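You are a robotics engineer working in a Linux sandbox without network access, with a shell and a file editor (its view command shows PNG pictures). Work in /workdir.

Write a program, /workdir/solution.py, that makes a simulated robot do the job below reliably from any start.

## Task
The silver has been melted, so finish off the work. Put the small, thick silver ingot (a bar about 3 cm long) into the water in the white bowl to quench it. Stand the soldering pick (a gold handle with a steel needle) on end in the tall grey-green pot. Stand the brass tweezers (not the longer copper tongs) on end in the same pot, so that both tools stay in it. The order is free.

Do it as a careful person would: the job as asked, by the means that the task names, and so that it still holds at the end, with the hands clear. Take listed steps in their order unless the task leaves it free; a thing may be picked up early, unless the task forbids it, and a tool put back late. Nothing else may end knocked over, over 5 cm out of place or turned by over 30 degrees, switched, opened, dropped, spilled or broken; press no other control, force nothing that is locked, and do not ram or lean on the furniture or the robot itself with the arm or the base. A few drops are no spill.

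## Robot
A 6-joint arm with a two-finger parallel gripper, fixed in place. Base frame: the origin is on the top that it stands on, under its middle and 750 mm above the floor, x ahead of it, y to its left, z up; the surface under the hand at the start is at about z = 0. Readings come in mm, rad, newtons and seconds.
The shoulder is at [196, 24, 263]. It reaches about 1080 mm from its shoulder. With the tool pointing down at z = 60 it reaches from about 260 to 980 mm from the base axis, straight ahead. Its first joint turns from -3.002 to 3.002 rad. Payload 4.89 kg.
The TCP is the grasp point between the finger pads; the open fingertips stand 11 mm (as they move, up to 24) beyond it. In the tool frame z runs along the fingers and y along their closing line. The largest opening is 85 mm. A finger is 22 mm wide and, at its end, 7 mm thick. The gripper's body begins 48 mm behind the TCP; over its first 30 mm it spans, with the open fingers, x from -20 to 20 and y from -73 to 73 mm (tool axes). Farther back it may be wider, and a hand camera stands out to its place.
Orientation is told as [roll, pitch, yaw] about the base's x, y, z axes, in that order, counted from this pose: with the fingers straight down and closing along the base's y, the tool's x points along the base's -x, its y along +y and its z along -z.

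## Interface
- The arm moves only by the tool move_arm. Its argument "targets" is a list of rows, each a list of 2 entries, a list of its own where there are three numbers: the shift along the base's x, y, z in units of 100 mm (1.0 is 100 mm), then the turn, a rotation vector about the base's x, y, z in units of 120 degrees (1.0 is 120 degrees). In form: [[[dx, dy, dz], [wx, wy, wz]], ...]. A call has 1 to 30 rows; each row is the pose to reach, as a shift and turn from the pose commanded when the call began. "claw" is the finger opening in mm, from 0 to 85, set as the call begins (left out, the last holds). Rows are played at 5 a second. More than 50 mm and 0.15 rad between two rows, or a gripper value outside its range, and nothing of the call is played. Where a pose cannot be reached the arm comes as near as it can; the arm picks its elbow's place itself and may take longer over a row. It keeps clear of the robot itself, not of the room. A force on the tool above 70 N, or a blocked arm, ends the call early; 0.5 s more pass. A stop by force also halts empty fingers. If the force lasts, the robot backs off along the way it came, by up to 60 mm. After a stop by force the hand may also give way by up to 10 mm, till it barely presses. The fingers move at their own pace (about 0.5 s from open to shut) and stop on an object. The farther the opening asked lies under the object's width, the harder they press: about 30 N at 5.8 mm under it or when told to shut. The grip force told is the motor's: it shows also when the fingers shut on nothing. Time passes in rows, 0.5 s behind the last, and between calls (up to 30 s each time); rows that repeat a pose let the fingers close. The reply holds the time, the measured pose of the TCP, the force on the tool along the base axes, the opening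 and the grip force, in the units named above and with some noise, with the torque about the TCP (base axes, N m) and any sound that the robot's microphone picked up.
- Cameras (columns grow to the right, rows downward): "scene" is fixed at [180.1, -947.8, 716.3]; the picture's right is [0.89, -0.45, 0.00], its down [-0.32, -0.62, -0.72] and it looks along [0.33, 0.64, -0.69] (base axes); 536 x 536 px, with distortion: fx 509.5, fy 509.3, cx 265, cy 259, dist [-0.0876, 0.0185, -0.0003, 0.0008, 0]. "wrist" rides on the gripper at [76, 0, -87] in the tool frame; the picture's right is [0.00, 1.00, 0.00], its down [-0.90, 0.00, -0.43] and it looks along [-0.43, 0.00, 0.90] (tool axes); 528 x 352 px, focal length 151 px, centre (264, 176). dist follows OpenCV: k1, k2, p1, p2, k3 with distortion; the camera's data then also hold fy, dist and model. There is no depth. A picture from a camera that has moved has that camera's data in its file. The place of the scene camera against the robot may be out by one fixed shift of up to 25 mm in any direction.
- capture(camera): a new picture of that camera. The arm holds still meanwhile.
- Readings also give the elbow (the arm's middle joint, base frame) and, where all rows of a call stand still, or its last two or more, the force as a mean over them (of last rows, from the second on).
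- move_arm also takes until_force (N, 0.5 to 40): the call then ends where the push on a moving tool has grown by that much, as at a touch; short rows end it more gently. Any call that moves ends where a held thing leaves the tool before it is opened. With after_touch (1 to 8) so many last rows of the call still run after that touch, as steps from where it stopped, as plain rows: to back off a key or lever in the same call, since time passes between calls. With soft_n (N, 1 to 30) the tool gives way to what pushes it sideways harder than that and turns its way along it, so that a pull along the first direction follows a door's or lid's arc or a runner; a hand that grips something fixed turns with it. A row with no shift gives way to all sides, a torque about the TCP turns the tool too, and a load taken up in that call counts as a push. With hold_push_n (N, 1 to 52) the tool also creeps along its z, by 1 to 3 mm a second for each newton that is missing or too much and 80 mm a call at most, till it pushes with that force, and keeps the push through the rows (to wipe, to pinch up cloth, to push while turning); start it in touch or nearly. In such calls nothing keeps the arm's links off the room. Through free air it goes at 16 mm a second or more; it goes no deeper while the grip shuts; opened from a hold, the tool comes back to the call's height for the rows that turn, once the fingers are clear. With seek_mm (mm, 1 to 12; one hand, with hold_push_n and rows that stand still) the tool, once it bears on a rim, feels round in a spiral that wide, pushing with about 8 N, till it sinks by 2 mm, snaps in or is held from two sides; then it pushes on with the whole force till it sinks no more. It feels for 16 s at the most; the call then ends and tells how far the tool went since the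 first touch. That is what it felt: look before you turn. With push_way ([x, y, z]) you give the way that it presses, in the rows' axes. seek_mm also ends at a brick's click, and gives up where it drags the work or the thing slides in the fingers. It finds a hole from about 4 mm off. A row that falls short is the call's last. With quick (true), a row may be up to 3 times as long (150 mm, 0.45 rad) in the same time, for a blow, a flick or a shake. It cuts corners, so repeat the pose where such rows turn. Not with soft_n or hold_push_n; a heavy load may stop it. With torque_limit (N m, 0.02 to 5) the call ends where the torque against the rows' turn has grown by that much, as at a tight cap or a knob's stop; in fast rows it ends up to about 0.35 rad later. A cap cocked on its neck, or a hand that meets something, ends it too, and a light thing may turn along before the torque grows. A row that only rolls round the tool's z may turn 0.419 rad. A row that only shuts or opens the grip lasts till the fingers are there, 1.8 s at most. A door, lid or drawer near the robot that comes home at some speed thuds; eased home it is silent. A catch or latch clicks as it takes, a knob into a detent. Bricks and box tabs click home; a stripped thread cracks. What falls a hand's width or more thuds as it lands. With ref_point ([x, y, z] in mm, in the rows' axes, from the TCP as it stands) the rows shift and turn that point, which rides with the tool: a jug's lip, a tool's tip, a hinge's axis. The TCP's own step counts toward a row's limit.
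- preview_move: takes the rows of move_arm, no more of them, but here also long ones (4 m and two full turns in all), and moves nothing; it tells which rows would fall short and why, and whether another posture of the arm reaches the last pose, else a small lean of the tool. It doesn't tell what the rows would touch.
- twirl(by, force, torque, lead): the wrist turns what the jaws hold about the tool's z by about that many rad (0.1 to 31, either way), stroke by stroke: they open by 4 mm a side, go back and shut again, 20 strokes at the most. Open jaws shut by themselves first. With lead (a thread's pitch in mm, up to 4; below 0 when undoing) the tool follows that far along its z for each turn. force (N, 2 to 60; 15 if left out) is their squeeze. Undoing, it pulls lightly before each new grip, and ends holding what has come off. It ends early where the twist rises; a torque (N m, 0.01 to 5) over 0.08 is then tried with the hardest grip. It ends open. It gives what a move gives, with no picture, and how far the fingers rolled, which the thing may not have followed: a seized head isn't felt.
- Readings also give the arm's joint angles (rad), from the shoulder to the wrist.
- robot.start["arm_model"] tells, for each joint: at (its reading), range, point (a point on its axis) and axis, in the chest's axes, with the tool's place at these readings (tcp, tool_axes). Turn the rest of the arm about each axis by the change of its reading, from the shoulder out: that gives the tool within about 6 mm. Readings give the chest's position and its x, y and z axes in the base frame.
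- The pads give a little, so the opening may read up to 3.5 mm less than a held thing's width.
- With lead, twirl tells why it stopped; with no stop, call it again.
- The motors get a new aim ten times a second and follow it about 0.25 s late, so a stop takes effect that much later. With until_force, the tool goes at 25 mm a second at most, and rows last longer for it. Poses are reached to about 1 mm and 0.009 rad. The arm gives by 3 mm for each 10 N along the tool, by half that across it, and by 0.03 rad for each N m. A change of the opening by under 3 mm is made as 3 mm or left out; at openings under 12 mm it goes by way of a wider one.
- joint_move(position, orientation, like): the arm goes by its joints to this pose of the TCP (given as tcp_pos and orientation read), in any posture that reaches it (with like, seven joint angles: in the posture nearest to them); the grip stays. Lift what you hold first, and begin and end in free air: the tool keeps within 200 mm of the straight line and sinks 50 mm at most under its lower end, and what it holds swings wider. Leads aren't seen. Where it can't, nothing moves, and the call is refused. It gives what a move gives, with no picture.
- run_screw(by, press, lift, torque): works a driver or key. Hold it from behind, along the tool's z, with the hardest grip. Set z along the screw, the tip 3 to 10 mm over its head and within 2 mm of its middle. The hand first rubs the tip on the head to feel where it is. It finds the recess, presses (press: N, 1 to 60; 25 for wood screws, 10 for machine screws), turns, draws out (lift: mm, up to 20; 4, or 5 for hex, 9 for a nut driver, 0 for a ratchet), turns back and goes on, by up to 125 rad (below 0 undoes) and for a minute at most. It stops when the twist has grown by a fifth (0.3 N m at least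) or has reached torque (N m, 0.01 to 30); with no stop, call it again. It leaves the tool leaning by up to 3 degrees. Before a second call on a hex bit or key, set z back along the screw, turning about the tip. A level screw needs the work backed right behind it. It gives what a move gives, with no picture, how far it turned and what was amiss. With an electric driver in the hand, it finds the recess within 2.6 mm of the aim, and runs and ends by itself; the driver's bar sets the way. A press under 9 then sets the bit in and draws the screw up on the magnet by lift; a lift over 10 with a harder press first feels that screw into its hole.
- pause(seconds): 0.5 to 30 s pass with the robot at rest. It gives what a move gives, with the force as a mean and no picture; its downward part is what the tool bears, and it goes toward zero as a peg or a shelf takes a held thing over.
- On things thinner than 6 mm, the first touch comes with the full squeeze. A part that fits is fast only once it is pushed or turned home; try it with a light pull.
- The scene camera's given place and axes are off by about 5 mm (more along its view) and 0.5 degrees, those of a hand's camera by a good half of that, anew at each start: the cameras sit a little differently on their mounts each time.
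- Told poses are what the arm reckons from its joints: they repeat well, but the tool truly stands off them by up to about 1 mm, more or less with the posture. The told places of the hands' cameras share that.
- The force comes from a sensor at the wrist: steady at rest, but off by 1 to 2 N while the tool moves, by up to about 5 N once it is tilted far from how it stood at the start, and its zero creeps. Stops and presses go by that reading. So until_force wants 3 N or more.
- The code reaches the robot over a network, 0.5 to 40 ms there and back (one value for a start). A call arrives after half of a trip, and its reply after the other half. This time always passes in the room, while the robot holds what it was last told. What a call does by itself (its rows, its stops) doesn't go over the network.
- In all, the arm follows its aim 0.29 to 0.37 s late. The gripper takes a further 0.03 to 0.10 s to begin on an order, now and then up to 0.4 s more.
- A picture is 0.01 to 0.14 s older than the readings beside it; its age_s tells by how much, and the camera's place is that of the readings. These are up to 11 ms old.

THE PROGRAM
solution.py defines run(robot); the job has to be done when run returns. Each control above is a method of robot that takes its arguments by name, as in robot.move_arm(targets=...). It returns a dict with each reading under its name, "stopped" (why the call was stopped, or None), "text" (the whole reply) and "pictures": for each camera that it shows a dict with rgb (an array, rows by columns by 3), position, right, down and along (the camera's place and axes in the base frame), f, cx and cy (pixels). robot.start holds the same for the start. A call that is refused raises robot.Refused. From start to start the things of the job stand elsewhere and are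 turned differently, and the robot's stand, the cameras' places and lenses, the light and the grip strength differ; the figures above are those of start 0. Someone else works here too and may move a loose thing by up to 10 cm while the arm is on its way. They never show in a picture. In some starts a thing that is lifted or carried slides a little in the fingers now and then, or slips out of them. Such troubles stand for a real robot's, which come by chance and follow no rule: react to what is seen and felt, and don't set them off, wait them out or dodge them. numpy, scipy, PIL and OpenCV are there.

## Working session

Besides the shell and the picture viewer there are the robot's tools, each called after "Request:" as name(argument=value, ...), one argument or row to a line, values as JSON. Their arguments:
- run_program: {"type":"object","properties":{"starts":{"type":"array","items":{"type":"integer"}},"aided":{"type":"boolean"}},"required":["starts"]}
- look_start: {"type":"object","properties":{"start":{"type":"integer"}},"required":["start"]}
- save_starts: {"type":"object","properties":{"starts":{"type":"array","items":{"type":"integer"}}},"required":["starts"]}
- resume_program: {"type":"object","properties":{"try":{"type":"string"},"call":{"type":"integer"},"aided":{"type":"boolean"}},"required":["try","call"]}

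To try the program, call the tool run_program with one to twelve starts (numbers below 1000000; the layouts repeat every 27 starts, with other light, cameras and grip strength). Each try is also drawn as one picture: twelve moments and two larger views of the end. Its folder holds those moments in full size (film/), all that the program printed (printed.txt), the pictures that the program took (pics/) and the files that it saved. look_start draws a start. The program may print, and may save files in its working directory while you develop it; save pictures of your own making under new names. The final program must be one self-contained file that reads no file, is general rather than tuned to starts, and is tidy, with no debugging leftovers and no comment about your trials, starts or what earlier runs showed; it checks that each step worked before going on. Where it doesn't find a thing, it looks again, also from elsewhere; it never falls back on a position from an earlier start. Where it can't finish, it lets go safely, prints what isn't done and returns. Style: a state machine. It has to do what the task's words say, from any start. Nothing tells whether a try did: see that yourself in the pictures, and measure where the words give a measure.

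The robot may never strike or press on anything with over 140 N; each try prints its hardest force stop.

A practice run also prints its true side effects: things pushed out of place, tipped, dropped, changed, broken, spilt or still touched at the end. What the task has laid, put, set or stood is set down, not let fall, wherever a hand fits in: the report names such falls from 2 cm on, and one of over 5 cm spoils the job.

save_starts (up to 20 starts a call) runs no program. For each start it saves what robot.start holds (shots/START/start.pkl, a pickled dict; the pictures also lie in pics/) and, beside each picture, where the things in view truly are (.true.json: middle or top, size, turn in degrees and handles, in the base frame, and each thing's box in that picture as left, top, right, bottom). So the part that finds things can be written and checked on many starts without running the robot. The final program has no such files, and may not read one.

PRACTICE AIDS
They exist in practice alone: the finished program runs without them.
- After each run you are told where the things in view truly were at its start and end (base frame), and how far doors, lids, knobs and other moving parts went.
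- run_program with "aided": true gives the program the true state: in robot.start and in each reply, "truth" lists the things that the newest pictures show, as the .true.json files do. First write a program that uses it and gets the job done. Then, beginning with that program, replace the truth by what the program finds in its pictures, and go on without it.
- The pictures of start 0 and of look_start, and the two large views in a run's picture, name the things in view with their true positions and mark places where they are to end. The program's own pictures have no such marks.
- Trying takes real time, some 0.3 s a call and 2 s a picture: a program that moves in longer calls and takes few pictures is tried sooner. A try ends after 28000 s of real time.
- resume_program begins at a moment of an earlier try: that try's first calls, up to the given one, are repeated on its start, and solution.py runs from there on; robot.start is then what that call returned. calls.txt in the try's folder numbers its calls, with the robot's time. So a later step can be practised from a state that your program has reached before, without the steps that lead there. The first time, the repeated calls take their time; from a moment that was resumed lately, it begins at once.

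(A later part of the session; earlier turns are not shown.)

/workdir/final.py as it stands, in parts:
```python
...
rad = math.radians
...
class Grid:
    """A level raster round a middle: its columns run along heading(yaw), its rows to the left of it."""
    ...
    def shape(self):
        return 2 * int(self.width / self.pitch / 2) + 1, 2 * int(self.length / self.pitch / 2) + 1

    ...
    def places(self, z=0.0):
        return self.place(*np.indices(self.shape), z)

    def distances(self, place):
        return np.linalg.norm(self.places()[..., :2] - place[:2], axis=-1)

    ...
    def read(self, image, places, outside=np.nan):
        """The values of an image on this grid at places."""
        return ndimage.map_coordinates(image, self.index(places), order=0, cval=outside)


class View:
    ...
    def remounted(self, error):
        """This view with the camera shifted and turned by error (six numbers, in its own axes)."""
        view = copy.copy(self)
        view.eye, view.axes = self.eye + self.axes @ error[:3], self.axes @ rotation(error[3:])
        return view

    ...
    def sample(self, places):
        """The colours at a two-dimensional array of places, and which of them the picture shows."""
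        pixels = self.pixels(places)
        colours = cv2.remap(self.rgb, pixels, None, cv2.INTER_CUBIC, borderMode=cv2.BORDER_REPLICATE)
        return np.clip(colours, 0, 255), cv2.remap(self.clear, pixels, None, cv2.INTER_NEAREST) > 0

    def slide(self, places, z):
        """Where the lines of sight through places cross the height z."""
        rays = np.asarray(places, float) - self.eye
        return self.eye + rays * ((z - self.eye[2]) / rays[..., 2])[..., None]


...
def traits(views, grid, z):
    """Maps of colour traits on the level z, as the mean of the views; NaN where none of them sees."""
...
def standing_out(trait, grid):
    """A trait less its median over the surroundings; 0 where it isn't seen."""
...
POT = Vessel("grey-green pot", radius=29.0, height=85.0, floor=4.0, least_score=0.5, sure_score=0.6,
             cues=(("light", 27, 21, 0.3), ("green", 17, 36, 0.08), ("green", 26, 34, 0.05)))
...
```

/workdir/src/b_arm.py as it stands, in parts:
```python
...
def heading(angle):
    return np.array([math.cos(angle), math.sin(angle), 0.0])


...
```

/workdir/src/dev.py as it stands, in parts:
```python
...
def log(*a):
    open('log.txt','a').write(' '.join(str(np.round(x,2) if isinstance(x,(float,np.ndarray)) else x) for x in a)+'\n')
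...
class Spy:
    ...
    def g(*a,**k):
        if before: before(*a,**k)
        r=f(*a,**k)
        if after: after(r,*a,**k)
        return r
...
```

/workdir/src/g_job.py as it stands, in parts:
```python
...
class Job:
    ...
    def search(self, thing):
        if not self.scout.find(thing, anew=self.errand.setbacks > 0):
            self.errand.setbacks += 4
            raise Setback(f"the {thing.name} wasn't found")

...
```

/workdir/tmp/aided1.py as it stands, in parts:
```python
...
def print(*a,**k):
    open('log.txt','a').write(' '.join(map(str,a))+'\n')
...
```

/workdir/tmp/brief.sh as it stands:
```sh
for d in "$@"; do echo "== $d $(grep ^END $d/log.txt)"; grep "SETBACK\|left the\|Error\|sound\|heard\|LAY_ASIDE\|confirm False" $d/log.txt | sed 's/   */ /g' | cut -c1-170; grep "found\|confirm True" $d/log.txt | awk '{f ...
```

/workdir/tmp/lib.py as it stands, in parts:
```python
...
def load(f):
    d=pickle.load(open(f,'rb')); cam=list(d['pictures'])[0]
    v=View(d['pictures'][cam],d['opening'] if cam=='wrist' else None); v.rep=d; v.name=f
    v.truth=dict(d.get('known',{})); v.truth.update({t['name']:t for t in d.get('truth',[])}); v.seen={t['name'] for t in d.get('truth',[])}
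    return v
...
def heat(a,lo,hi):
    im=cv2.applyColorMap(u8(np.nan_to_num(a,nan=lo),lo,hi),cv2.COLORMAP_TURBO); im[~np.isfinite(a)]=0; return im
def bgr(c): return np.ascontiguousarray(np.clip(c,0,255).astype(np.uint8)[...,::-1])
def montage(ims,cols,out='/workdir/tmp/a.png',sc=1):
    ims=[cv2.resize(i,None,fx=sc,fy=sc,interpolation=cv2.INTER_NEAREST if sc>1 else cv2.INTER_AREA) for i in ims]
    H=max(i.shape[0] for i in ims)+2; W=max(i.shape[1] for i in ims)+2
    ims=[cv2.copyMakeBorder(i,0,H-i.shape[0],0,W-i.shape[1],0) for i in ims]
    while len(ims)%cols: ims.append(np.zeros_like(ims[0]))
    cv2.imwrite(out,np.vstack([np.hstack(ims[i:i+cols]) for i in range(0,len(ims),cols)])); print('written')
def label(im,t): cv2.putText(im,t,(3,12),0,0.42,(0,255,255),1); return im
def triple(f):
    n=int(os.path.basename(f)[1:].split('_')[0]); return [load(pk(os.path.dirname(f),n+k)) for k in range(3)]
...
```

```bash
cd /workdir && bash tmp/brief.sh runs/017*; for d in runs/017*; do echo $d; grep "moved\|inhand\|preview" $d/log.txt | cut -c1-150 | sed 's/   */ /g' | uniq | head -14; done
```

```text
== runs/017_start1001 END [(True, 0), (True, 1), (True, 0)] t 343.5 calls 320 pics 55 cpu 69
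 confirm False [ 219.95 -503.22 5. ] 0.72 err al 11.2 ac 1.4 z 0 turn -1.5
!! SETBACK TAKE the brass tweezers wasn't where it had been seen -> CHOOSE
LAY_ASIDE soldering pick call 180 t 206.6 pic 39
LAY_ASIDE soldering pick call 221 t 241.6 pic 43
LAY_ASIDE soldering pick call 262 t 275.1 pic 47
 found brass tweezers [ 219.95 -503.22 5. ] 0.72 err al 11.2 ac 1.4 z 0 turn -1.5
 confirm True [ 309.32 -340.34 85. ] 0.6 err al 2.3 ac -3.2 z 42
   clear 30 30 30 30 25 30 27 30 30 30 30 30 10
== runs/017_start123456 END [(True, 0), (True, 0), (True, 1)] t 253.8 calls 217 pics 43 cpu 58
LAY_ASIDE soldering pick call 164 t 190.1 pic 35
 stop 169 194.5 stopped in row 9: the held thing left the tool; the commanded pose is [] [331.8, -530.3, 85.7] F [-0.5, -0.4, 0.5] op 0.0
!! SETBACK LAY_ASIDE it slipped out of the fingers -> CHOOSE
 confirm True [ 651.65 -633.65 46. ] 0.55 err al -0.6 ac -2.3 z 23
 confirm True [ 485.15 -479.65 85. ] 0.61 err al -3.7 ac 1.2 z 42
   clear 30 21 30 24 30 19 30 9
== runs/017_start2002 END [(True, 0), (True, 0), (True, 1)] t 415.7 calls 381 pics 59 cpu 78
LAY_ASIDE soldering pick call 164 t 203.5 pic 35
LAY_ASIDE soldering pick call 206 t 242.6 pic 39
LAY_ASIDE soldering pick call 250 t 280.1 pic 43
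LAY_ASIDE soldering pick call 291 t 316.9 pic 47
 stop 333 353.7 stopped in row 5: the held thing left the tool; the commanded pose is [] [371.5, -472.0, 30.5] F [-0.4, 0.3, 1.9] op 0.0
!! SETBACK TAKE it slipped out of the fingers -> CHOOSE
 found white bowl [ 654.01 -577.31 46. ] 0.76 err al -0.9 ac 4.1 z 23
 confirm True [ 527.81 -644.22 24.11] 0.9 err al -2.2 ac -4.2 z -2 turn 0.0
 confirm True [ 492.51 -554.81 85. ] 0.67 err al -3.0 ac -4.0 z 42
   clear 27 22 15 30 30 20 30 23 30 15 30 15 30 17 9
== runs/017_start234567 END [(True, 0), (True, 0), (True, 0)] t 298.9 calls 265 pics 47 cpu 64
LAY_ASIDE soldering pick call 162 t 190.6 pic 35
LAY_ASIDE soldering pick call 207 t 230.4 pic 39
 confirm True [ 321.18 -353.38 85. ] 0.61 err al 1.6 ac -2.7 z 42
   clear 30 30 30 25 30 30 30 30 30 9
== runs/017_start30303 END [(True, 0), (True, 0), (True, 0)] t 271.5 calls 225 pics 43 cpu 60
LAY_ASIDE soldering pick call 164 t 195.9 pic 35
 confirm True [ 623.75 -639.12 46. ] 0.55 err al 0.5 ac -0.8 z 23
   clear 30 24 30 25 30 30 30 10
== runs/017_start345678 END [(True, 0), (True, 0), (True, 1)] t 319.2 calls 257 pics 53 cpu 91
LAY_ASIDE soldering pick call 161 t 211.3 pic 35
 confirm False [ 345. -528.33 4. ] 0.66 err al 1.8 ac -3.6 z 0 turn 0.4
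!! SETBACK TAKE the soldering pick wasn't where it had been seen -> CHOOSE
 confirm False [ 344.34 -528.11 4. ] 0.72 err al 1.8 ac -2.9 z 0 turn 1.8
 confirm True [ 604.31 -637.01 46. ] 0.54 err al 2.7 ac -0.0 z 23
 found soldering pick [ 345. -528.33 4. ] 0.66 err al 1.8 ac -3.6 z 0 turn 0.4
 confirm True [ 507.32 -460.03 85. ] 0.59 err al -2.2 ac 1.9 z 42
   clear 30 22 30 27 30 30 30 30 9
== runs/017_start40404 END [(True, 0), (True, 0), (True, 0)] t 269.0 calls 225 pics 43 cpu 60
LAY_ASIDE soldering pick call 164 t 195.4 pic 35
 confirm True [ 654.49 -633.74 46. ] 0.52 err al -0.2 ac 0.5 z 23
   clear 30 25 30 21 30 30 30 10
== runs/017_start456789 END [(True, 0), (True, 0), (True, 0)] t 262.0 calls 221 pics 43 cpu 57
LAY_ASIDE soldering pick call 162 t 189.2 pic 35
 confirm True [ 500.82 -500.6 46. ] 0.6 err al 0.3 ac -0.5 z 23
 confirm True [ 431.82 -354.1 85. ] 0.66 err al -0.7 ac -4.2 z 42
   clear 30 30 30 23 30 28 26 9
== runs/017_start567890 END [(True, 0), (True, 0), (True, 0)] t 383.9 calls 333 pics 57 cpu 95
LAY_ASIDE soldering pick call 184 t 241.9 pic 41
LAY_ASIDE soldering pick call 229 t 279.5 pic 45
LAY_ASIDE soldering pick call 273 t 313.2 pic 49
 found brass tweezers [ 271.97 -502.52 5. ] 0.67 err al 10.3 ac -0.5 z 0 turn -1.5
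 confirm True [ 375.24 -393.8 85. ] 0.68 err al 0.3 ac -3.7 z 42
 confirm True [ 370.24 -391.3 85. ] 0.58 err al -0.4 ac 1.9 z 42
   clear 30 30 30 30 30 30 30 30 30 25 30 9
== runs/017_start678901 END [(True, 0), (True, 0), (True, 1)] t 361.1 calls 324 pics 60 cpu 78
LAY_ASIDE soldering pick call 172 t 207.1 pic 38
LAY_ASIDE soldering pick call 214 t 244.1 pic 42
!! SETBACK TAKE the fingers didn't shut on the soldering pick -> CHOOSE
 found white bowl [ 664.15 -652.12 46. ] 0.6 err al 2.0 ac -0.6 z 23
 confirm True [ 663.65 -651.62 46. ] 0.56 err al 2.5 ac -1.0 z 23
 confirm True [ 551.23 -454.29 85. ] 0.62 err al 1.1 ac 3.7 z 42
   clear 30 23 30 20 25 21 30 18 30 18 9
== runs/017_start789012 END [(True, 0), (True, 0), (True, 0)] t 377.9 calls 349 pics 55 cpu 71
LAY_ASIDE soldering pick call 162 t 197.7 pic 35
LAY_ASIDE soldering pick call 203 t 235.7 pic 39
LAY_ASIDE soldering pick call 248 t 271.6 pic 43
LAY_ASIDE soldering pick call 292 t 307.2 pic 47
 confirm True [ 319.85 -352.13 85. ] 0.6 err al 0.4 ac -4.1 z 42
   clear 30 30 30 30 30 30 30 30 30 30 30 30 30 10
== runs/017_start999999 END [(True, 0), (True, 0), (True, 0)] t 265.2 calls 221 pics 43 cpu 61
LAY_ASIDE soldering pick call 162 t 193.0 pic 35
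 confirm True [ 544.64 -463.39 85. ] 0.61 err al -1.1 ac -3.6 z 42
   clear 30 30 30 23 30 30 30 10
runs/017_start1001
 preview would fall short: row 7, 8 (row 7: joint 6 at its end (1 is at the shoulder); short by 2.0 mm and 2.007 rad; a
 inhand [ 4. 0. -6.] tilt 0 exp 0 op 13.9
 moved silver ingot [469.0, -483.0, 80.0] -> [469.0, -485.0, 11.0] 0.0 0
 inhand [-1. 1. 2.] tilt 81 exp 78 op 2.4
 moved brass tweezers [320.0, -337.0, 177.0] -> [319.0, -334.0, 63.0] -163.0 62
 preview would fall short: row 7, 8, 9, 10 (row 7: joint 6 at its end (1 is at the shoulder); short by 2.0 mm and 1.763
 preview would fall short: row 7, 8, 9, 10 (row 7: joint 6 at its end (1 is at the shoulder); short by 2.0 mm and 1.745
 preview would fall short: row 7, 8, 9, 10 (row 7: joint 6 at its end (1 is at the shoulder); short by 3.0 mm and 1.763
 preview would fall short: row 7, 8, 9, 10 (row 7: joint 6 at its end (1 is at the shoulder); short by 2.0 mm and 1.745
 preview would fall short: row 7, 8, 9, 10 (row 7: joint 6 at its end (1 is at the shoulder); short by 2.0 mm and 1.763
 preview would fall short: row 7, 8, 9, 10 (row 7: joint 6 at its end (1 is at the shoulder); short by 2.0 mm and 1.745
 preview would fall short: row 7, 8, 9, 10 (row 7: joint 6 at its end (1 is at the shoulder); short by 2.0 mm and 1.676
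 moved soldering pick [273.0, -516.0, 4.0] -> [289.0, -531.0, 4.0] 73.0 0
 preview would fall short: row 7, 8 (row 7: joint 6 at its end (1 is at the shoulder); short by 2.0 mm and 0.541 rad; a
runs/017_start123456
 inhand [ 3. -0. -5.] tilt 0 exp 180 op 14.0
 moved silver ingot [654.0, -633.0, 78.0] -> [654.0, -635.0, 11.0] 0.0 0
 inhand [-0. 3. -1.] tilt 78 exp 78 op 2.4
 moved brass tweezers [494.0, -478.0, 178.0] -> [497.0, -477.0, 63.0] 177.0 62
 preview would fall short: row 7, 8, 9 (row 7: joint 6 at its end (1 is at the shoulder); short by 2.0 mm and 1.169 rad
 preview would fall short: row 7, 8, 9 (row 7: joint 6 at its end (1 is at the shoulder); short by 1.0 mm and 1.117 rad
 moved soldering pick [323.0, -516.0, 4.0] -> [335.0, -509.0, 4.0] 89.0 16
 inhand [-1. 0. 1.] tilt 78 exp 78 op 7.6
 moved soldering pick [497.0, -486.0, 192.0] -> [507.0, -486.0, 82.0] 7.0 68
runs/017_start2002
 preview would fall short: row 7, 8, 9, 10 (row 7: joint 6 at its end (1 is at the shoulder); short by 2.0 mm and 1.676
 inhand [ 5. 1. -7.] tilt 0 exp 0 op 29.9
 moved silver ingot [654.0, -573.0, 80.0] -> [657.0, -571.0, 11.0] 0.0 0
 inhand [-1. 2. -0.] tilt 78 exp 78 op 2.4
 moved brass tweezers [501.0, -562.0, 178.0] -> [502.0, -562.0, 63.0] 138.0 62
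 preview would fall short: row 7, 8 (row 7: joint 6 at its end (1 is at the shoulder); short by 2.0 mm and 0.506 rad; a
 preview would fall short: row 7, 8 (row 7: joint 6 at its end (1 is at the shoulder); short by 1.0 mm and 0.506 rad; a
 preview would fall short: row 7, 8 (row 7: joint 6 at its end (1 is at the shoulder); short by 1.0 mm and 0.524 rad; a
 preview would fall short: row 7, 8 (row 7: joint 6 at its end (1 is at the shoulder); short by 2.0 mm and 0.506 rad; a
 preview would fall short: row 7, 8 (row 7: joint 6 at its end (1 is at the shoulder); short by 1.0 mm and 0.524 rad; a
 preview would fall short: row 7, 8 (row 7: joint 6 at its end (1 is at the shoulder); short by 1.0 mm and 0.506 rad; a
 preview would fall short: row 7, 8 (row 7: joint 6 at its end (1 is at the shoulder); short by 2.0 mm and 0.524 rad; a
 preview would fall short: row 7, 8 (row 7: joint 6 at its end (1 is at the shoulder); short by 2.0 mm and 0.489 rad; a
 moved soldering pick [373.0, -516.0, 4.0] -> [339.0, -615.0, 4.0] 43.0 0
runs/017_start234567
 inhand [ 3. 0. -6.] tilt 1 exp -180 op 14.0
 moved silver ingot [564.0, -535.0, 79.0] -> [566.0, -535.0, 11.0] 0.0 0
 inhand [-1. 1. 1.] tilt 80 exp 78 op 2.4
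 moved brass tweezers [332.0, -353.0, 178.0] -> [340.0, -350.0, 69.0] -179.0 76
 preview would fall short: row 7, 8, 9 (row 7: joint 6 at its end (1 is at the shoulder); short by 2.0 mm and 1.169 rad
 preview would fall short: row 7, 8, 9 (row 7: joint 6 at its end (1 is at the shoulder); short by 2.0 mm and 1.117 rad
 moved soldering pick [323.0, -516.0, 4.0] -> [343.0, -532.0, 4.0] 13.0 0
 preview would fall short: row 7, 8 (row 7: joint 6 at its end (1 is at the shoulder); short by 3.0 mm and 1.728 rad; a
 preview would fall short: row 7, 8 (row 7: joint 6 at its end (1 is at the shoulder); short by 4.0 mm and 1.728 rad; a
 preview would fall short: row 7, 8 (row 7: joint 6 at its end (1 is at the shoulder); short by 4.0 mm and 1.693 rad; a
 preview would fall short: row 7, 8 (row 7: joint 6 at its end (1 is at the shoulder); short by 3.0 mm and 1.71 rad; an
 preview would fall short: row 7, 8 (row 7: joint 6 at its end (1 is at the shoulder); short by 5.0 mm and 1.728 rad; a
 preview would fall short: row 7, 8 (row 7: joint 6 at its end (1 is at the shoulder); short by 4.0 mm and 1.728 rad; a
 preview would fall short: row 7, 8 (row 7: joint 6 at its end (1 is at the shoulder); short by 3.0 mm and 1.728 rad; a
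runs/017_start30303
 inhand [ 2. 0. -5.] tilt 0 exp 180 op 14.1
 moved silver ingot [624.0, -639.0, 78.0] -> [626.0, -640.0, 11.0] 0.0 0
 inhand [-3. 2. -2.] tilt 78 exp 78 op 2.4
 moved brass tweezers [425.0, -431.0, 181.0] -> [427.0, -430.0, 63.0] 177.0 62
 preview would fall short: row 7, 8, 9 (row 7: joint 6 at its end (1 is at the shoulder); short by 2.0 mm and 1.169 rad
 preview would fall short: row 7, 8, 9 (row 7: joint 6 at its end (1 is at the shoulder); short by 1.0 mm and 1.117 rad
 moved soldering pick [323.0, -516.0, 4.0] -> [546.0, -495.0, 4.0] 13.0 0
 inhand [ 1. -1. 2.] tilt 78 exp 78 op 7.7
 moved soldering pick [427.0, -424.0, 191.0] -> [437.0, -426.0, 82.0] -15.0 68
runs/017_start345678
 inhand [ 4. -1. -6.] tilt 0 exp 180 op 14.1
 moved silver ingot [608.0, -637.0, 79.0] -> [608.0, -637.0, 11.0] 0.0 0
 inhand [-0. 3. 1.] tilt 79 exp 78 op 2.4
 moved brass tweezers [517.0, -464.0, 177.0] -> [518.0, -463.0, 63.0] 150.0 62
 preview would fall short: row 7, 8 (row 7: joint 6 at its end (1 is at the shoulder); short by 2.0 mm and 0.611 rad; a
 preview would fall short: row 7, 8 (row 7: joint 6 at its end (1 is at the shoulder); short by 1.0 mm and 0.559 rad; a
 moved soldering pick [323.0, -516.0, 4.0] -> [341.0, -529.0, 4.0] 73.0 0
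 preview would fall short: row 7, 8, 9, 10, 11, 12, 13 (row 7: joint 6 at its end (1 is at the shoulder); short by 4.0 
 preview would fall short: row 7, 8, 9, 10, 11, 12 (row 7: joint 6 at its end (1 is at the shoulder); short by 6.0 mm a
 preview would fall short: row 7, 8, 9, 10, 11 (row 7: joint 6 at its end (1 is at the shoulder); short by 7.0 mm and 2
 inhand [1. 2. 2.] tilt 78 exp 78 op 7.5
 moved soldering pick [514.0, -470.0, 191.0] -> [523.0, -475.0, 83.0] -23.0 69
runs/017_start40404
 inhand [ 3. 1. -6.] tilt 0 exp 179 op 14.0
 moved silver ingot [656.0, -635.0, 79.0] -> [658.0, -634.0, 11.0] 0.0 0
 inhand [-0. 1. -0.] tilt 78 exp 78 op 2.5
 moved brass tweezers [496.0, -482.0, 178.0] -> [496.0, -481.0, 63.0] 170.0 62
 preview would fall short: row 7, 8, 9 (row 7: joint 6 at its end (1 is at the shoulder); short by 2.0 mm and 1.134 rad
 preview would fall short: row 7, 8, 9 (row 7: joint 6 at its end (1 is at the shoulder); short by 2.0 mm and 1.117 rad
 preview would fall short: row 7, 8, 9 (row 7: joint 6 at its end (1 is at the shoulder); short by 3.0 mm and 1.134 rad
 preview would fall short: row 7, 8, 9 (row 7: joint 6 at its end (1 is at the shoulder); short by 2.0 mm and 1.134 rad
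 preview would fall short: row 7, 8, 9 (row 7: joint 6 at its end (1 is at the shoulder); short by 2.0 mm and 1.117 rad
 preview would fall short: row 7, 8, 9 (row 7: joint 6 at its end (1 is at the shoulder); short by 2.0 mm and 1.134 rad
 preview would fall short: row 7, 8, 9 (row 7: joint 6 at its end (1 is at the shoulder); short by 2.0 mm and 1.082 rad
 moved soldering pick [323.0, -516.0, 4.0] -> [341.0, -529.0, 4.0] 73.0 0
 inhand [ 1. -0. 1.] tilt 79 exp 78 op 7.6
 moved soldering pick [499.0, -473.0, 192.0] -> [509.0, -478.0, 82.0] -29.0 68
runs/017_start456789
 inhand [ 1. 1. -7.] tilt 0 exp 180 op 13.9
 moved silver ingot [501.0, -501.0, 79.0] -> [503.0, -502.0, 11.0] 0.0 0
 inhand [-2. 2. -1.] tilt 78 exp 78 op 2.4
 moved brass tweezers [442.0, -355.0, 180.0] -> [444.0, -356.0, 64.0] 165.0 64
 preview would fall short: row 7, 8, 9 (row 7: joint 6 at its end (1 is at the shoulder); short by 2.0 mm and 1.134 rad
 preview would fall short: row 7, 8, 9 (row 7: joint 6 at its end (1 is at the shoulder); short by 2.0 mm and 1.117 rad
 preview would fall short: row 7, 8, 9 (row 7: joint 6 at its end (1 is at the shoulder); short by 2.0 mm and 1.134 rad
 preview would fall short: row 7, 8, 9 (row 7: joint 6 at its end (1 is at the shoulder); short by 2.0 mm and 1.082 rad
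 moved soldering pick [323.0, -516.0, 4.0] -> [336.0, -531.0, 4.0] 73.0 0
 inhand [ 0. -1. 2.] tilt 81 exp 78 op 7.6
 moved soldering pick [442.0, -363.0, 191.0] -> [453.0, -365.0, 83.0] -2.0 71
runs/017_start567890
 inhand [ 1. 1. -5.] tilt 0 exp -180 op 14.1
 moved silver ingot [628.0, -546.0, 78.0] -> [628.0, -545.0, 11.0] 0.0 0
 inhand [-2. 1. 0.] tilt 79 exp 78 op 2.3
 moved brass tweezers [381.0, -393.0, 179.0] -> [387.0, -396.0, 69.0] 168.0 76
 preview would fall short: row 7, 8, 9 (row 7: joint 6 at its end (1 is at the shoulder); short by 2.0 mm and 1.134 rad
 preview would fall short: row 7, 8, 9 (row 7: joint 6 at its end (1 is at the shoulder); short by 3.0 mm and 1.134 rad
 preview would fall short: row 7, 8, 9 (row 7: joint 6 at its end (1 is at the shoulder); short by 2.0 mm and 1.134 rad
 preview would fall short: row 7, 8, 9 (row 7: joint 6 at its end (1 is at the shoulder); short by 3.0 mm and 1.134 rad
 preview would fall short: row 7, 8, 9 (row 7: joint 6 at its end (1 is at the shoulder); short by 2.0 mm and 1.082 rad
 moved soldering pick [323.0, -516.0, 4.0] -> [343.0, -530.0, 4.0] 12.0 0
 preview would fall short: row 7, 8 (row 7: joint 6 at its end (1 is at the shoulder); short by 4.0 mm and 1.728 rad; a
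 preview would fall short: row 7, 8 (row 7: joint 6 at its end (1 is at the shoulder); short by 3.0 mm and 1.745 rad; a
 preview would fall short: row 7, 8 (row 7: joint 6 at its end (1 is at the shoulder); short by 4.0 mm and 1.71 rad; an
 preview would fall short: row 7, 8 (row 7: joint 6 at its end (1 is at the shoulder); short by 3.0 mm and 1.728 rad; a
runs/017_start678901
 inhand [ 3. -1. -7.] tilt 0 exp 180 op 13.9
 moved silver ingot [661.0, -653.0, 81.0] -> [661.0, -652.0, 11.0] 2.0 0
 inhand [-0. 2. -0.] tilt 78 exp 78 op 2.3
 moved brass tweezers [560.0, -459.0, 178.0] -> [561.0, -461.0, 63.0] 134.0 62
 preview would fall short: row 7, 8, 9, 10 (row 7: joint 6 at its end (1 is at the shoulder); short by 3.0 mm and 1.71 
 preview would fall short: row 7, 8, 9, 10 (row 7: joint 6 at its end (1 is at the shoulder); short by 3.0 mm and 1.693
 preview would fall short: row 7, 8, 9, 10 (row 7: joint 6 at its end (1 is at the shoulder); short by 2.0 mm and 1.693
 preview would fall short: row 7, 8, 9, 10 (row 7: joint 6 at its end (1 is at the shoulder); short by 3.0 mm and 1.71 
 preview would fall short: row 7, 8, 9, 10 (row 7: joint 6 at its end (1 is at the shoulder); short by 2.0 mm and 1.693
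 preview would fall short: row 7, 8, 9, 10 (row 7: joint 6 at its end (1 is at the shoulder); short by 3.0 mm and 1.71 
 preview would fall short: row 7, 8, 9, 10 (row 7: joint 6 at its end (1 is at the shoulder); short by 2.0 mm and 1.693
 preview would fall short: row 7, 8, 9, 10 (row 7: joint 6 at its end (1 is at the shoulder); short by 3.0 mm and 1.693
 preview would fall short: row 7, 8, 9, 10 (row 7: joint 6 at its end (1 is at the shoulder); short by 3.0 mm and 1.658
 preview would fall short: row 7, 8, 9, 10 (row 7: joint 6 at its end (1 is at the shoulder); short by 2.0 mm and 1.676
runs/017_start789012
 inhand [ 4. 0. -5.] tilt 0 exp 180 op 14.0
 moved silver ingot [563.0, -535.0, 78.0] -> [564.0, -534.0, 11.0] 0.0 0
 inhand [-1. 1. -1.] tilt 78 exp 78 op 2.3
 moved brass tweezers [330.0, -351.0, 179.0] -> [332.0, -349.0, 63.0] -180.0 62
 preview would fall short: row 7, 8, 9 (row 7: joint 6 at its end (1 is at the shoulder); short by 2.0 mm and 1.169 rad
 preview would fall short: row 7, 8, 9 (row 7: joint 6 at its end (1 is at the shoulder); short by 2.0 mm and 1.187 rad
 preview would fall short: row 7, 8, 9 (row 7: joint 6 at its end (1 is at the shoulder); short by 2.0 mm and 1.169 rad
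 preview would fall short: row 7, 8, 9 (row 7: joint 6 at its end (1 is at the shoulder); short by 1.0 mm and 1.117 rad
 moved soldering pick [323.0, -516.0, 4.0] -> [342.0, -529.0, 4.0] 43.0 0
 preview would fall short: row 7, 8 (row 7: joint 6 at its end (1 is at the shoulder); short by 2.0 mm and 1.152 rad; a
 preview would fall short: row 7, 8 (row 7: joint 6 at its end (1 is at the shoulder); short by 3.0 mm and 1.169 rad; a
 preview would fall short: row 7, 8 (row 7: joint 6 at its end (1 is at the shoulder); short by 3.0 mm and 1.152 rad; a
 preview would fall short: row 7, 8 (row 7: joint 6 at its end (1 is at the shoulder); short by 3.0 mm and 1.169 rad; a
 preview would fall short: row 7, 8 (row 7: joint 6 at its end (1 is at the shoulder); short by 2.0 mm and 1.169 rad; a
runs/017_start999999
 inhand [ 1. -1. -6.] tilt 0 exp 180 op 14.0
 moved silver ingot [680.0, -552.0, 79.0] -> [679.0, -552.0, 11.0] -1.0 0
 inhand [ 0. 1. -1.] tilt 79 exp 79 op 2.3
 moved brass tweezers [552.0, -470.0, 178.0] -> [555.0, -469.0, 63.0] 135.0 62
 preview would fall short: row 7, 8 (row 7: joint 6 at its end (1 is at the shoulder); short by 2.0 mm and 0.506 rad; a
 preview would fall short: row 7, 8 (row 7: joint 6 at its end (1 is at the shoulder); short by 2.0 mm and 0.489 rad; a
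 preview would fall short: row 7, 8 (row 7: joint 6 at its end (1 is at the shoulder); short by 3.0 mm and 0.506 rad; a
 preview would fall short: row 7, 8 (row 7: joint 6 at its end (1 is at the shoulder); short by 1.0 mm and 0.506 rad; a
 preview would fall short: row 7, 8 (row 7: joint 6 at its end (1 is at the shoulder); short by 2.0 mm and 0.506 rad; a
 preview would fall short: row 7, 8 (row 7: joint 6 at its end (1 is at the shoulder); short by 1.0 mm and 0.506 rad; a
 preview would fall short: row 7, 8 (row 7: joint 6 at its end (1 is at the shoulder); short by 3.0 mm and 0.506 rad; a
 preview would fall short: row 7, 8 (row 7: joint 6 at its end (1 is at the shoulder); short by 2.0 mm and 0.506 rad; a
 preview would fall short: row 7, 8 (row 7: joint 6 at its end (1 is at the shoulder); short by 2.0 mm and 0.471 rad; a
 moved soldering pick [373.0, -516.0, 4.0] -> [389.0, -530.0, 4.0] 73.0 0
```

```bash
cd /workdir && grep -v preview runs/017_start123456/log.txt | sed -n '/TAKE soldering/,/SETBACK/p' | head -12 | cut -c1-200; echo; grep -v preview runs/017_start2002/log.txt | grep -B7 -A8 "left the tool" | cut -c1-200;  echo; grep -v preview runs/017_start678901/log.txt | grep -B7 -A5 "SETBACK" | cut -c1-200
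python3 - <<'EOF'
import glob,re
for f in sorted(glob.glob('/workdir/runs/01[0-7]*/log.txt')):
    last=None
    for l in open(f):
        m=re.search(r'found (brass|soldering) \w+ \[.*\] ([\d.]+) err al (\S+) ac (\S+) z \S+ turn (\S+)',l)
        if m: last=m.groups(); continue
        m=re.search(r'confirm (\w+) \[.*\] ([\d.]+) err al (\S+) ac (\S+) z \S+ turn (\S+)',l)
        if m and last:
            if abs(float(m[3])-float(last[2]))>5 or m[1]=='False' or abs(float(m[3]))>5: print(f.split('/')[-2],last,m.groups())
            last=None
EOF
```

```text
TAKE soldering pick call 144 t 173.3 pic 34
   plan {'along': -20, 'turn': 180, 'pitch': 0, 'cost': 3.0, 'to_shift': True}  clear 30
   confirm True [ 325.08 -517.91    4.  ] 0.87 err al -2.8 ac -0.2 z 0 turn -1.0
   stop 161 186.0 stopped in row 6: the force on the tool changed by as much as was aske [] [338.7, -532.7, 24.5] F [0.4, 0.3, 1.5] op 20.0
   grip 0.0 -> 7.6 26.8 [ 338.7 -532.9   25.8]
LAY_ASIDE soldering pick call 164 t 190.1 pic 35
   plan {'cost': 0.5} [ 340. -532.    5.] clear 19
   stop 169 194.5 stopped in row 9: the held thing left the tool; the commanded pose is  [] [331.8, -530.3, 85.7] F [-0.5, -0.4, 0.5] op 0.0
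!! SETBACK LAY_ASIDE it slipped out of the fingers -> CHOOSE
TAKE soldering pick call 179 t 203.2 pic 38
   plan {'along': 22.0, 'turn': 0, 'pitch': 35, 'cost': 0.0}  clear 30
   confirm True [ 334.39 -509.33    4.  ] 0.65 err al -0.3 ac 0.6 z 0 turn 1.0

   grip 20.0 -> 19.7 0.1 [ 369.  -468.6   26.9]
FIND_THING soldering pick call 302 t 329.3 pic 47
   found soldering pick [ 389.09 -462.06    4.  ] 0.76 err al 2.3 ac 0.1 z -1 turn -0.1
TAKE soldering pick call 312 t 337.2 pic 50
   plan {'along': -20, 'turn': 180, 'pitch': 0, 'cost': 3.0, 'to_shift': True}  clear 30
   confirm True [ 389.61 -463.36    4.  ] 0.63 err al 2.3 ac -1.3 z -1 turn 1.3
   stop 331 349.9 stopped in row 6: the force on the tool changed by as much as was aske [] [371.4, -471.6, 26.2] F [0.2, 0.0, 1.2] op 20.1
   stop 333 353.7 stopped in row 5: the held thing left the tool; the commanded pose is  [] [371.5, -472.0, 30.5] F [-0.4, 0.3, 1.9] op 0.0
!! SETBACK TAKE it slipped out of the fingers -> CHOOSE
FIND_THING soldering pick call 333 t 353.7 pic 51
   moved soldering pick [389.0, -463.0, 4.0] -> [389.0, -466.0, 4.0] 23.0 23
   found soldering pick [ 390.25 -465.08    4.  ] 0.73 err al 1.5 ac 0.4 z 0 turn 0.3
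TAKE soldering pick call 343 t 363.3 pic 54
   plan {'along': 22.0, 'turn': 0, 'pitch': 35, 'cost': 0.0}  clear 17
   confirm True [ 390.25 -465.08    4.  ] 0.68 err al 1.5 ac 0.4 z 0 turn 1.7
   stop 352 378.4 stopped in row 7: the force on the tool changed by as much as was aske [] [414.9, -454.2, 25.7] F [0.4, 1.0, 0.8] op 19.7

   found soldering pick [ 390. -434.    4.] 0.73 err al 4.2 ac 0.1 z 0 turn 0.4
TAKE soldering pick call 233 t 261.8 pic 45
   plan {'along': -20, 'turn': 180, 'pitch': 0, 'cost': 3.0, 'to_shift': True}  clear 30
   confirm True [ 387.94 -436.91    4.  ] 0.67 err al 0.7 ac -0.6 z 0 turn -0.3
   stop 253 273.5 stopped in row 5: the force on the tool changed by as much as was aske [] [373.5, -450.9, 26.4] F [0.1, 0.3, 0.6] op 20.3
   grip 0.0 -> 0.0 26.3 [ 373.3 -451.3   30.8]
   grip 20.0 -> 20.0 0.1 [ 372.7 -450.3   27. ]
!! SETBACK TAKE the fingers didn't shut on the soldering pick -> CHOOSE
FIND_THING soldering pick call 256 t 279.1 pic 46
   moved soldering pick [387.0, -437.0, 4.0] -> [383.0, -432.0, 4.0] 43.0 157
   found soldering pick [ 385.98 -429.86    4.  ] 0.76 err al 3.6 ac -0.5 z 0 turn 1.1
TAKE soldering pick call 286 t 313.1 pic 55
   plan {'along': 22.0, 'turn': 0, 'pitch': 35, 'cost': 0.0}  clear 18
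011_start14 ('brass', '0.73', '8.6', '0.8', '-1.5') ('True', '0.72', '5.1', '-0.6', '-0.1')
011_start17 ('brass', '0.75', '-1.7', '1.0', '-0.8') ('True', '0.67', '-6.0', '-0.3', '-1.5')
012_start25 ('brass', '0.71', '-3.2', '0.2', '179.2') ('False', '0.71', '-3.2', '0.2', '179.2')
013_start6 ('brass', '0.71', '6.2', '-0.2', '-1.5') ('True', '0.77', '-2.3', '-1.3', '-0.8')
015_start7 ('brass', '0.72', '-6.7', '-1.6', '179.5') ('False', '0.72', '-6.7', '-1.6', '179.5')
015_start7 ('brass', '0.73', '1.4', '-0.6', '-0.1') ('False', '0.73', '1.4', '-0.6', '-0.1')
015_start7 ('brass', '0.72', '2.2', '-1.2', '-0.1') ('False', '0.72', '2.2', '-1.2', '-0.1')
015_start7 ('brass', '0.72', '2.7', '-1.2', '-0.4') ('False', '0.72', '2.7', '-1.2', '-0.4')
015_start7 ('brass', '0.72', '2.6', '-1.3', '-0.4') ('False', '0.72', '2.6', '-1.3', '-0.4')
015_start7 ('brass', '0.71', '1.5', '-1.6', '-1.2') ('False', '0.71', '1.5', '-1.6', '-1.2')
015_start7 ('brass', '0.72', '2.5', '-1.8', '-0.5') ('False', '0.72', '2.5', '-1.8', '-0.5')
015_start8 ('brass', '0.61', '-0.0', '1.5', '-0.3') ('True', '0.49', '29.4', '1.4', '1.1')
017_start1001 ('brass', '0.72', '11.2', '1.4', '-1.5') ('False', '0.72', '11.2', '1.4', '-1.5')
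017_start345678 ('soldering', '0.66', '1.8', '-3.6', '0.4') ('False', '0.66', '1.8', '-3.6', '0.4')
017_start345678 ('soldering', '0.72', '1.8', '-2.9', '1.8') ('False', '0.72', '1.8', '-2.9', '1.8')
017_start567890 ('brass', '0.67', '10.3', '-0.5', '-1.5') ('True', '0.69', '2.6', '-0.3', '-0.8')
017_start678901 ('brass', '0.7', '4.9', '-0.3', '-0.8') ('True', '0.78', '-0.7', '-0.9', '-0.1')
```

```bash
cd /workdir && cat > tmp/t31.py <<'EOF'
exec(open('/workdir/tmp/lib.py').read())
ims=[]
for d,n in (('runs/017_start2002',31),('runs/017_start567890',37),('runs/017_start40404',31)):
    f=[g for g in sorted(glob.glob(d+'/c*find_thing_pick*'))][0]
    vs=triple(f); g=Grid(vs[0].eye,0.,500,500,1.5)
    m=traits(vs,g,1.0)
    c=np.maximum.reduce([np.abs(standing_out(m['light'],g))/0.3,np.abs(standing_out(m['gold'],g))/0.15,np.abs(standing_out(m['green'],g))/0.08])
    im=bgr(vs[0].sample(g.places(1.0))[0]); ims+= [im, heat(c,0,2)]
montage(ims[0::2]+ims[1::2],3,sc=1)
EOF
python3 tmp/t31.py
```

```text
written
```

View /workdir/tmp/a.png

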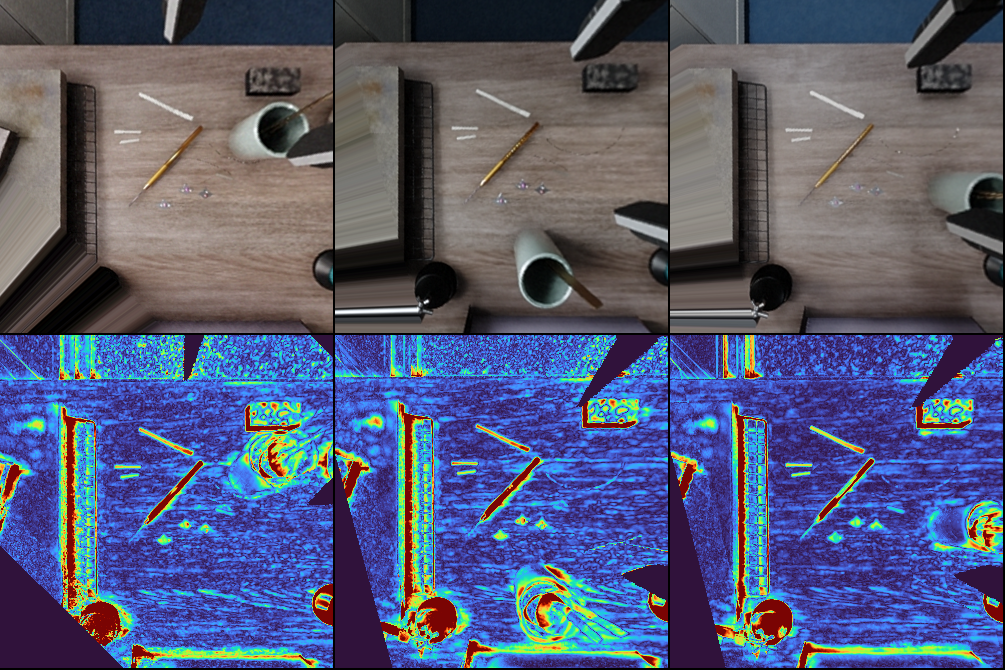

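```bash
cd /workdir && cat > tmp/t32.py <<'EOF'
exec(open('/workdir/tmp/lib.py').read())
def enters(view,pot,line,tool):
    """line: two points of the tool's axis, foot first"""
    rim=view.slide(line,POT.height)            # the tool's picture, laid on the mouth
    way=rim[-1]-rim[0]; 
    grid=Grid(pot,math.atan2(pot[1]-view.eye[1],pot[0]-view.eye[0]),60.,60.,0.7)
    return grid
ims=[]
for f in sorted(glob.glob('runs/015*/c*_in_*')+glob.glob('runs/015*/c*_out_*'),key=lambda f:('_out_' in f,'pick' in f,f)):
    v=load(f); v=v.remounted(v.rep['mounting']); n=int(os.path.basename(f)[1:].split('_')[0]); pot=pickle.load(open(os.path.dirname(f)+f'/pot{n}.pkl','rb'))
    name,pts=v.rep['hold']; pts=v.rep['tool_p']+pts@v.rep['tool_R'].T
    R=v.rep['tool_R']; yaw=math.atan2(-R[0,1],R[1,1])
    # line of the tool on the mouth's level
    foot=v.slide(pts[0],85.); side=(foot-pot)@heading(yaw+rad(90))
    g=Grid(pot+side*heading(yaw+rad(90)),yaw,80.,60.,0.7)
    c,seen=v.sample(g.places(85.)); r,gr,b=np.moveaxis(np.log(c+10),-1,0)
    far=math.sqrt(max(23**2-side**2,0)); u=(np.arange(g.shape[1])-g.shape[1]//2)*0.7; w=(np.arange(g.shape[0])-g.shape[0]//2)*0.7
    cols=(u>far-22)&(u<far-2)
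    out=[]
    for t in (r-b,r-gr,(r+gr+b)/3):
        p=t[:,cols]; inside=g.distances(pot)[:,cols]<24
        p=p-np.nanmedian(np.where(inside,p,np.nan),axis=0)
        prof=np.percentile(ndimage.maximum_filter1d(p,3,axis=0),30,axis=1)
        out.append(prof[np.abs(w)<7].max())
    print(f.split('/')[1][4:],os.path.basename(f)[9:-4],np.round(out,2),round(side),round((foot-pot)@heading(yaw)))
    ims.append(label(cv2.resize(np.rot90(bgr(c*1.5)),None,fx=1.6,fy=1.6),f.split('/')[1][9:]+os.path.basename(f)[9:16]+' %.2f'%out[1]))
montage(ims,8)
EOF
python3 tmp/t32.py
```

```text
start10 _in_tweezers [0.06 0.05 0.36] 1 -19
start11 _in_tweezers [0.21 0.1  0.11] 0 -25
start12 _in_tweezers [0.27 0.12 0.14] 0 -25
start18 _in_tweezers [0.12 0.05 0.21] 0 -20
start7 _in_tweezers [0.68 0.4  0.21] 0 -19
start8 _in_tweezers [0.03 0.02 0.09] -1 -19
start8 _in_tweezers [0.06 0.06 0.55] -11 -19
start8 _in_tweezers [ 0.14  0.07 -0.02] 0 -19
start8 _in_tweezers [0.04 0.04 0.19] -11 -19
start8 _in_tweezers [0.02 0.01 0.03] -11 -20
start8 _in_tweezers [0.08 0.08 0.02] -11 -19
start8 _in_tweezers [ 0.13  0.08 -0.  ] 0 -19
start8 _in_tweezers [0.05 0.03 0.18] -11 -20
start9 _in_tweezers [0.06 0.05 0.25] 1 -19
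start10 _in_pick [1.11 0.54 0.11] 9 -25
start11 _in_pick [1.47 0.73 0.25] -9 -28
start12 _in_pick [1.95 0.69 1.01] 9 -25
start18 _in_pick [1.24 0.59 0.65] -8 -26
start7 _in_pick [1.48 0.73 0.8 ] -9 -25
start8 _in_pick [1.64 0.66 0.91] 0 -24
start9 _in_pick [1.42 0.6  0.94] 9 -25
start10 _out_tweezers [0.02 0.02 0.1 ] 1 27
start11 _out_tweezers [0.01 0.01 0.07] 0 21
start12 _out_tweezers [0.01 0.01 0.06] 0 19
start7 _out_tweezers [0.01 0.01 0.05] -1 27
start8 _out_tweezers [0.01 0.01 0.04] 0 27
start8 _out_tweezers [0.08 0.07 0.84] -11 28
start8 _out_tweezers [ 0.07  0.04 -0.24] 0 26
start8 _out_tweezers [0.06 0.02 0.  ] -11 27
start8 _out_tweezers [0.01 0.01 0.  ] -11 26
start8 _out_tweezers [0.04 0.04 0.19] -12 27
start8 _out_tweezers [ 0.07  0.04 -0.27] 1 27
start8 _out_tweezers [0.04 0.03 0.03] -11 26
start9 _out_tweezers [0.01 0.01 0.04] 0 26
start10 _out_pick [ 0.01  0.01 -0.26] 10 20
start8 _out_pick [ 0.05  0.03 -0.03] 0 22
written
```

View /workdir/tmp/a.png

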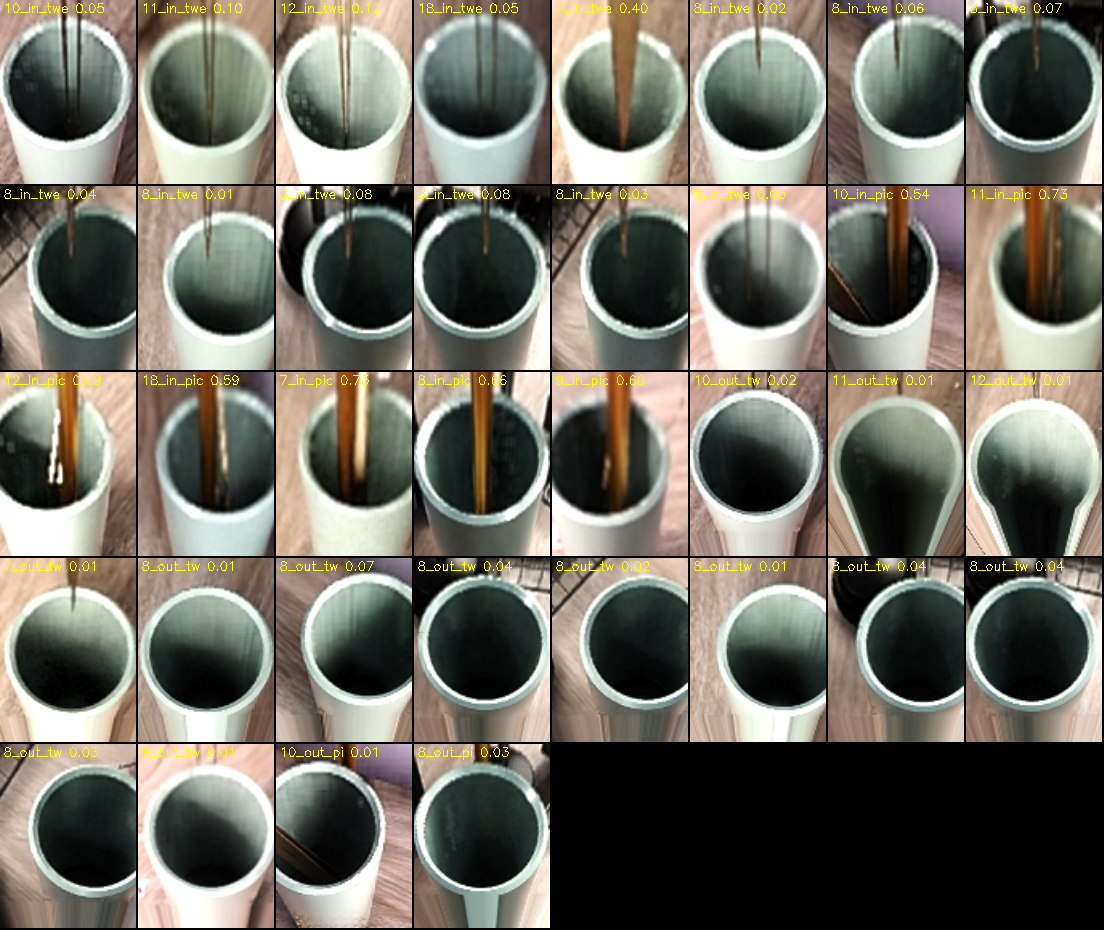

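```bash
cd /workdir && cat > tmp/t32.py <<'EOF'
exec(open('/workdir/tmp/lib.py').read())
for f in sorted(glob.glob('runs/015*/c*_in_*')+glob.glob('runs/015*/c*_out_*'),key=lambda f:('_out_' in f,'pick' in f,f)):
    v=load(f); v=v.remounted(v.rep['mounting']); n=int(os.path.basename(f)[1:].split('_')[0]); pot=pickle.load(open(os.path.dirname(f)+f'/pot{n}.pkl','rb'))
    name,pts=v.rep['hold']; pts=v.rep['tool_p']+pts@v.rep['tool_R'].T
    R=v.rep['tool_R']; yaw=math.atan2(-R[0,1],R[1,1])
    across=heading(yaw+rad(90)); side=(v.slide(pts[0],85.)-pot)@across
    g=Grid(pot+side*across+5*heading(yaw),yaw,18.,24.,0.5)
    m=traits([v],g,85.); inside=g.distances(pot)<20
    out=[]
    for k in (2,):
        def hp(t):
            t=t.mean(axis=1)
            return np.abs(t-(np.roll(t,5)+np.roll(t,-5))/2)
        ok=inside.all(axis=1); ok&=np.roll(ok,3)&np.roll(ok,-3); ok[:8]=ok[-8:]=False
        l,gr=hp(m['light']),hp(m['green'])
        out+=[l[ok].max(),gr[ok].max(),(l+3*gr)[ok].max()]
    print(f.split('/')[1][4:],os.path.basename(f)[9:-4],np.round(out,3),round(side),ok.sum())
EOF
python3 tmp/t32.py
```

```text
start10 _in_tweezers [1.056 0.043 1.151] 1 33
start11 _in_tweezers [0.282 0.06  0.375] 0 33
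start12 _in_tweezers [0.337 0.057 0.477] 0 33
start18 _in_tweezers [0.44  0.047 0.464] 0 33
start7 _in_tweezers [0.39  0.125 0.692] 0 33
start8 _in_tweezers [0.148 0.01  0.175] -1 33
start8 _in_tweezers [0.174 0.028 0.253] -11 21
start8 _in_tweezers [0.216 0.067 0.41 ] 0 33
start8 _in_tweezers [0.202 0.083 0.451] -11 20
start8 _in_tweezers [0.168 0.03  0.254] -11 21
start8 _in_tweezers [0.293 0.074 0.496] -11 20
start8 _in_tweezers [0.153 0.061 0.337] 0 33
start8 _in_tweezers [0.159 0.074 0.375] -11 20
start9 _in_tweezers [0.27  0.099 0.484] 1 33
start10 _in_pick [0.726 0.212 1.195] 9 24
start11 _in_pick [0.596 0.192 0.809] -9 24
start12 _in_pick [1.339 0.214 1.534] 9 24
start18 _in_pick [0.868 0.21  1.086] -8 26
start7 _in_pick [1.058 0.315 2.002] -9 24
start8 _in_pick [0.657 0.333 1.536] 0 33
start9 _in_pick [0.682 0.204 1.133] 9 23
start10 _out_tweezers [0.066 0.011 0.087] 1 33
start11 _out_tweezers [0.032 0.007 0.048] 0 33
start12 _out_tweezers [0.115 0.008 0.134] 0 33
start7 _out_tweezers [0.033 0.008 0.041] -1 33
start8 _out_tweezers [0.041 0.011 0.065] 0 33
start8 _out_tweezers [0.076 0.013 0.087] -11 20
start8 _out_tweezers [0.067 0.025 0.105] 0 33
start8 _out_tweezers [0.045 0.022 0.111] -11 20
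start8 _out_tweezers [0.036 0.01  0.049] -11 20
start8 _out_tweezers [0.061 0.023 0.114] -12 19
start8 _out_tweezers [0.065 0.014 0.094] 1 33
start8 _out_tweezers [0.056 0.028 0.117] -11 21
start9 _out_tweezers [0.051 0.008 0.073] 0 33
start10 _out_pick [0.05  0.02  0.094] 10 23
start8 _out_pick [0.052 0.019 0.1  ] 0 33
```

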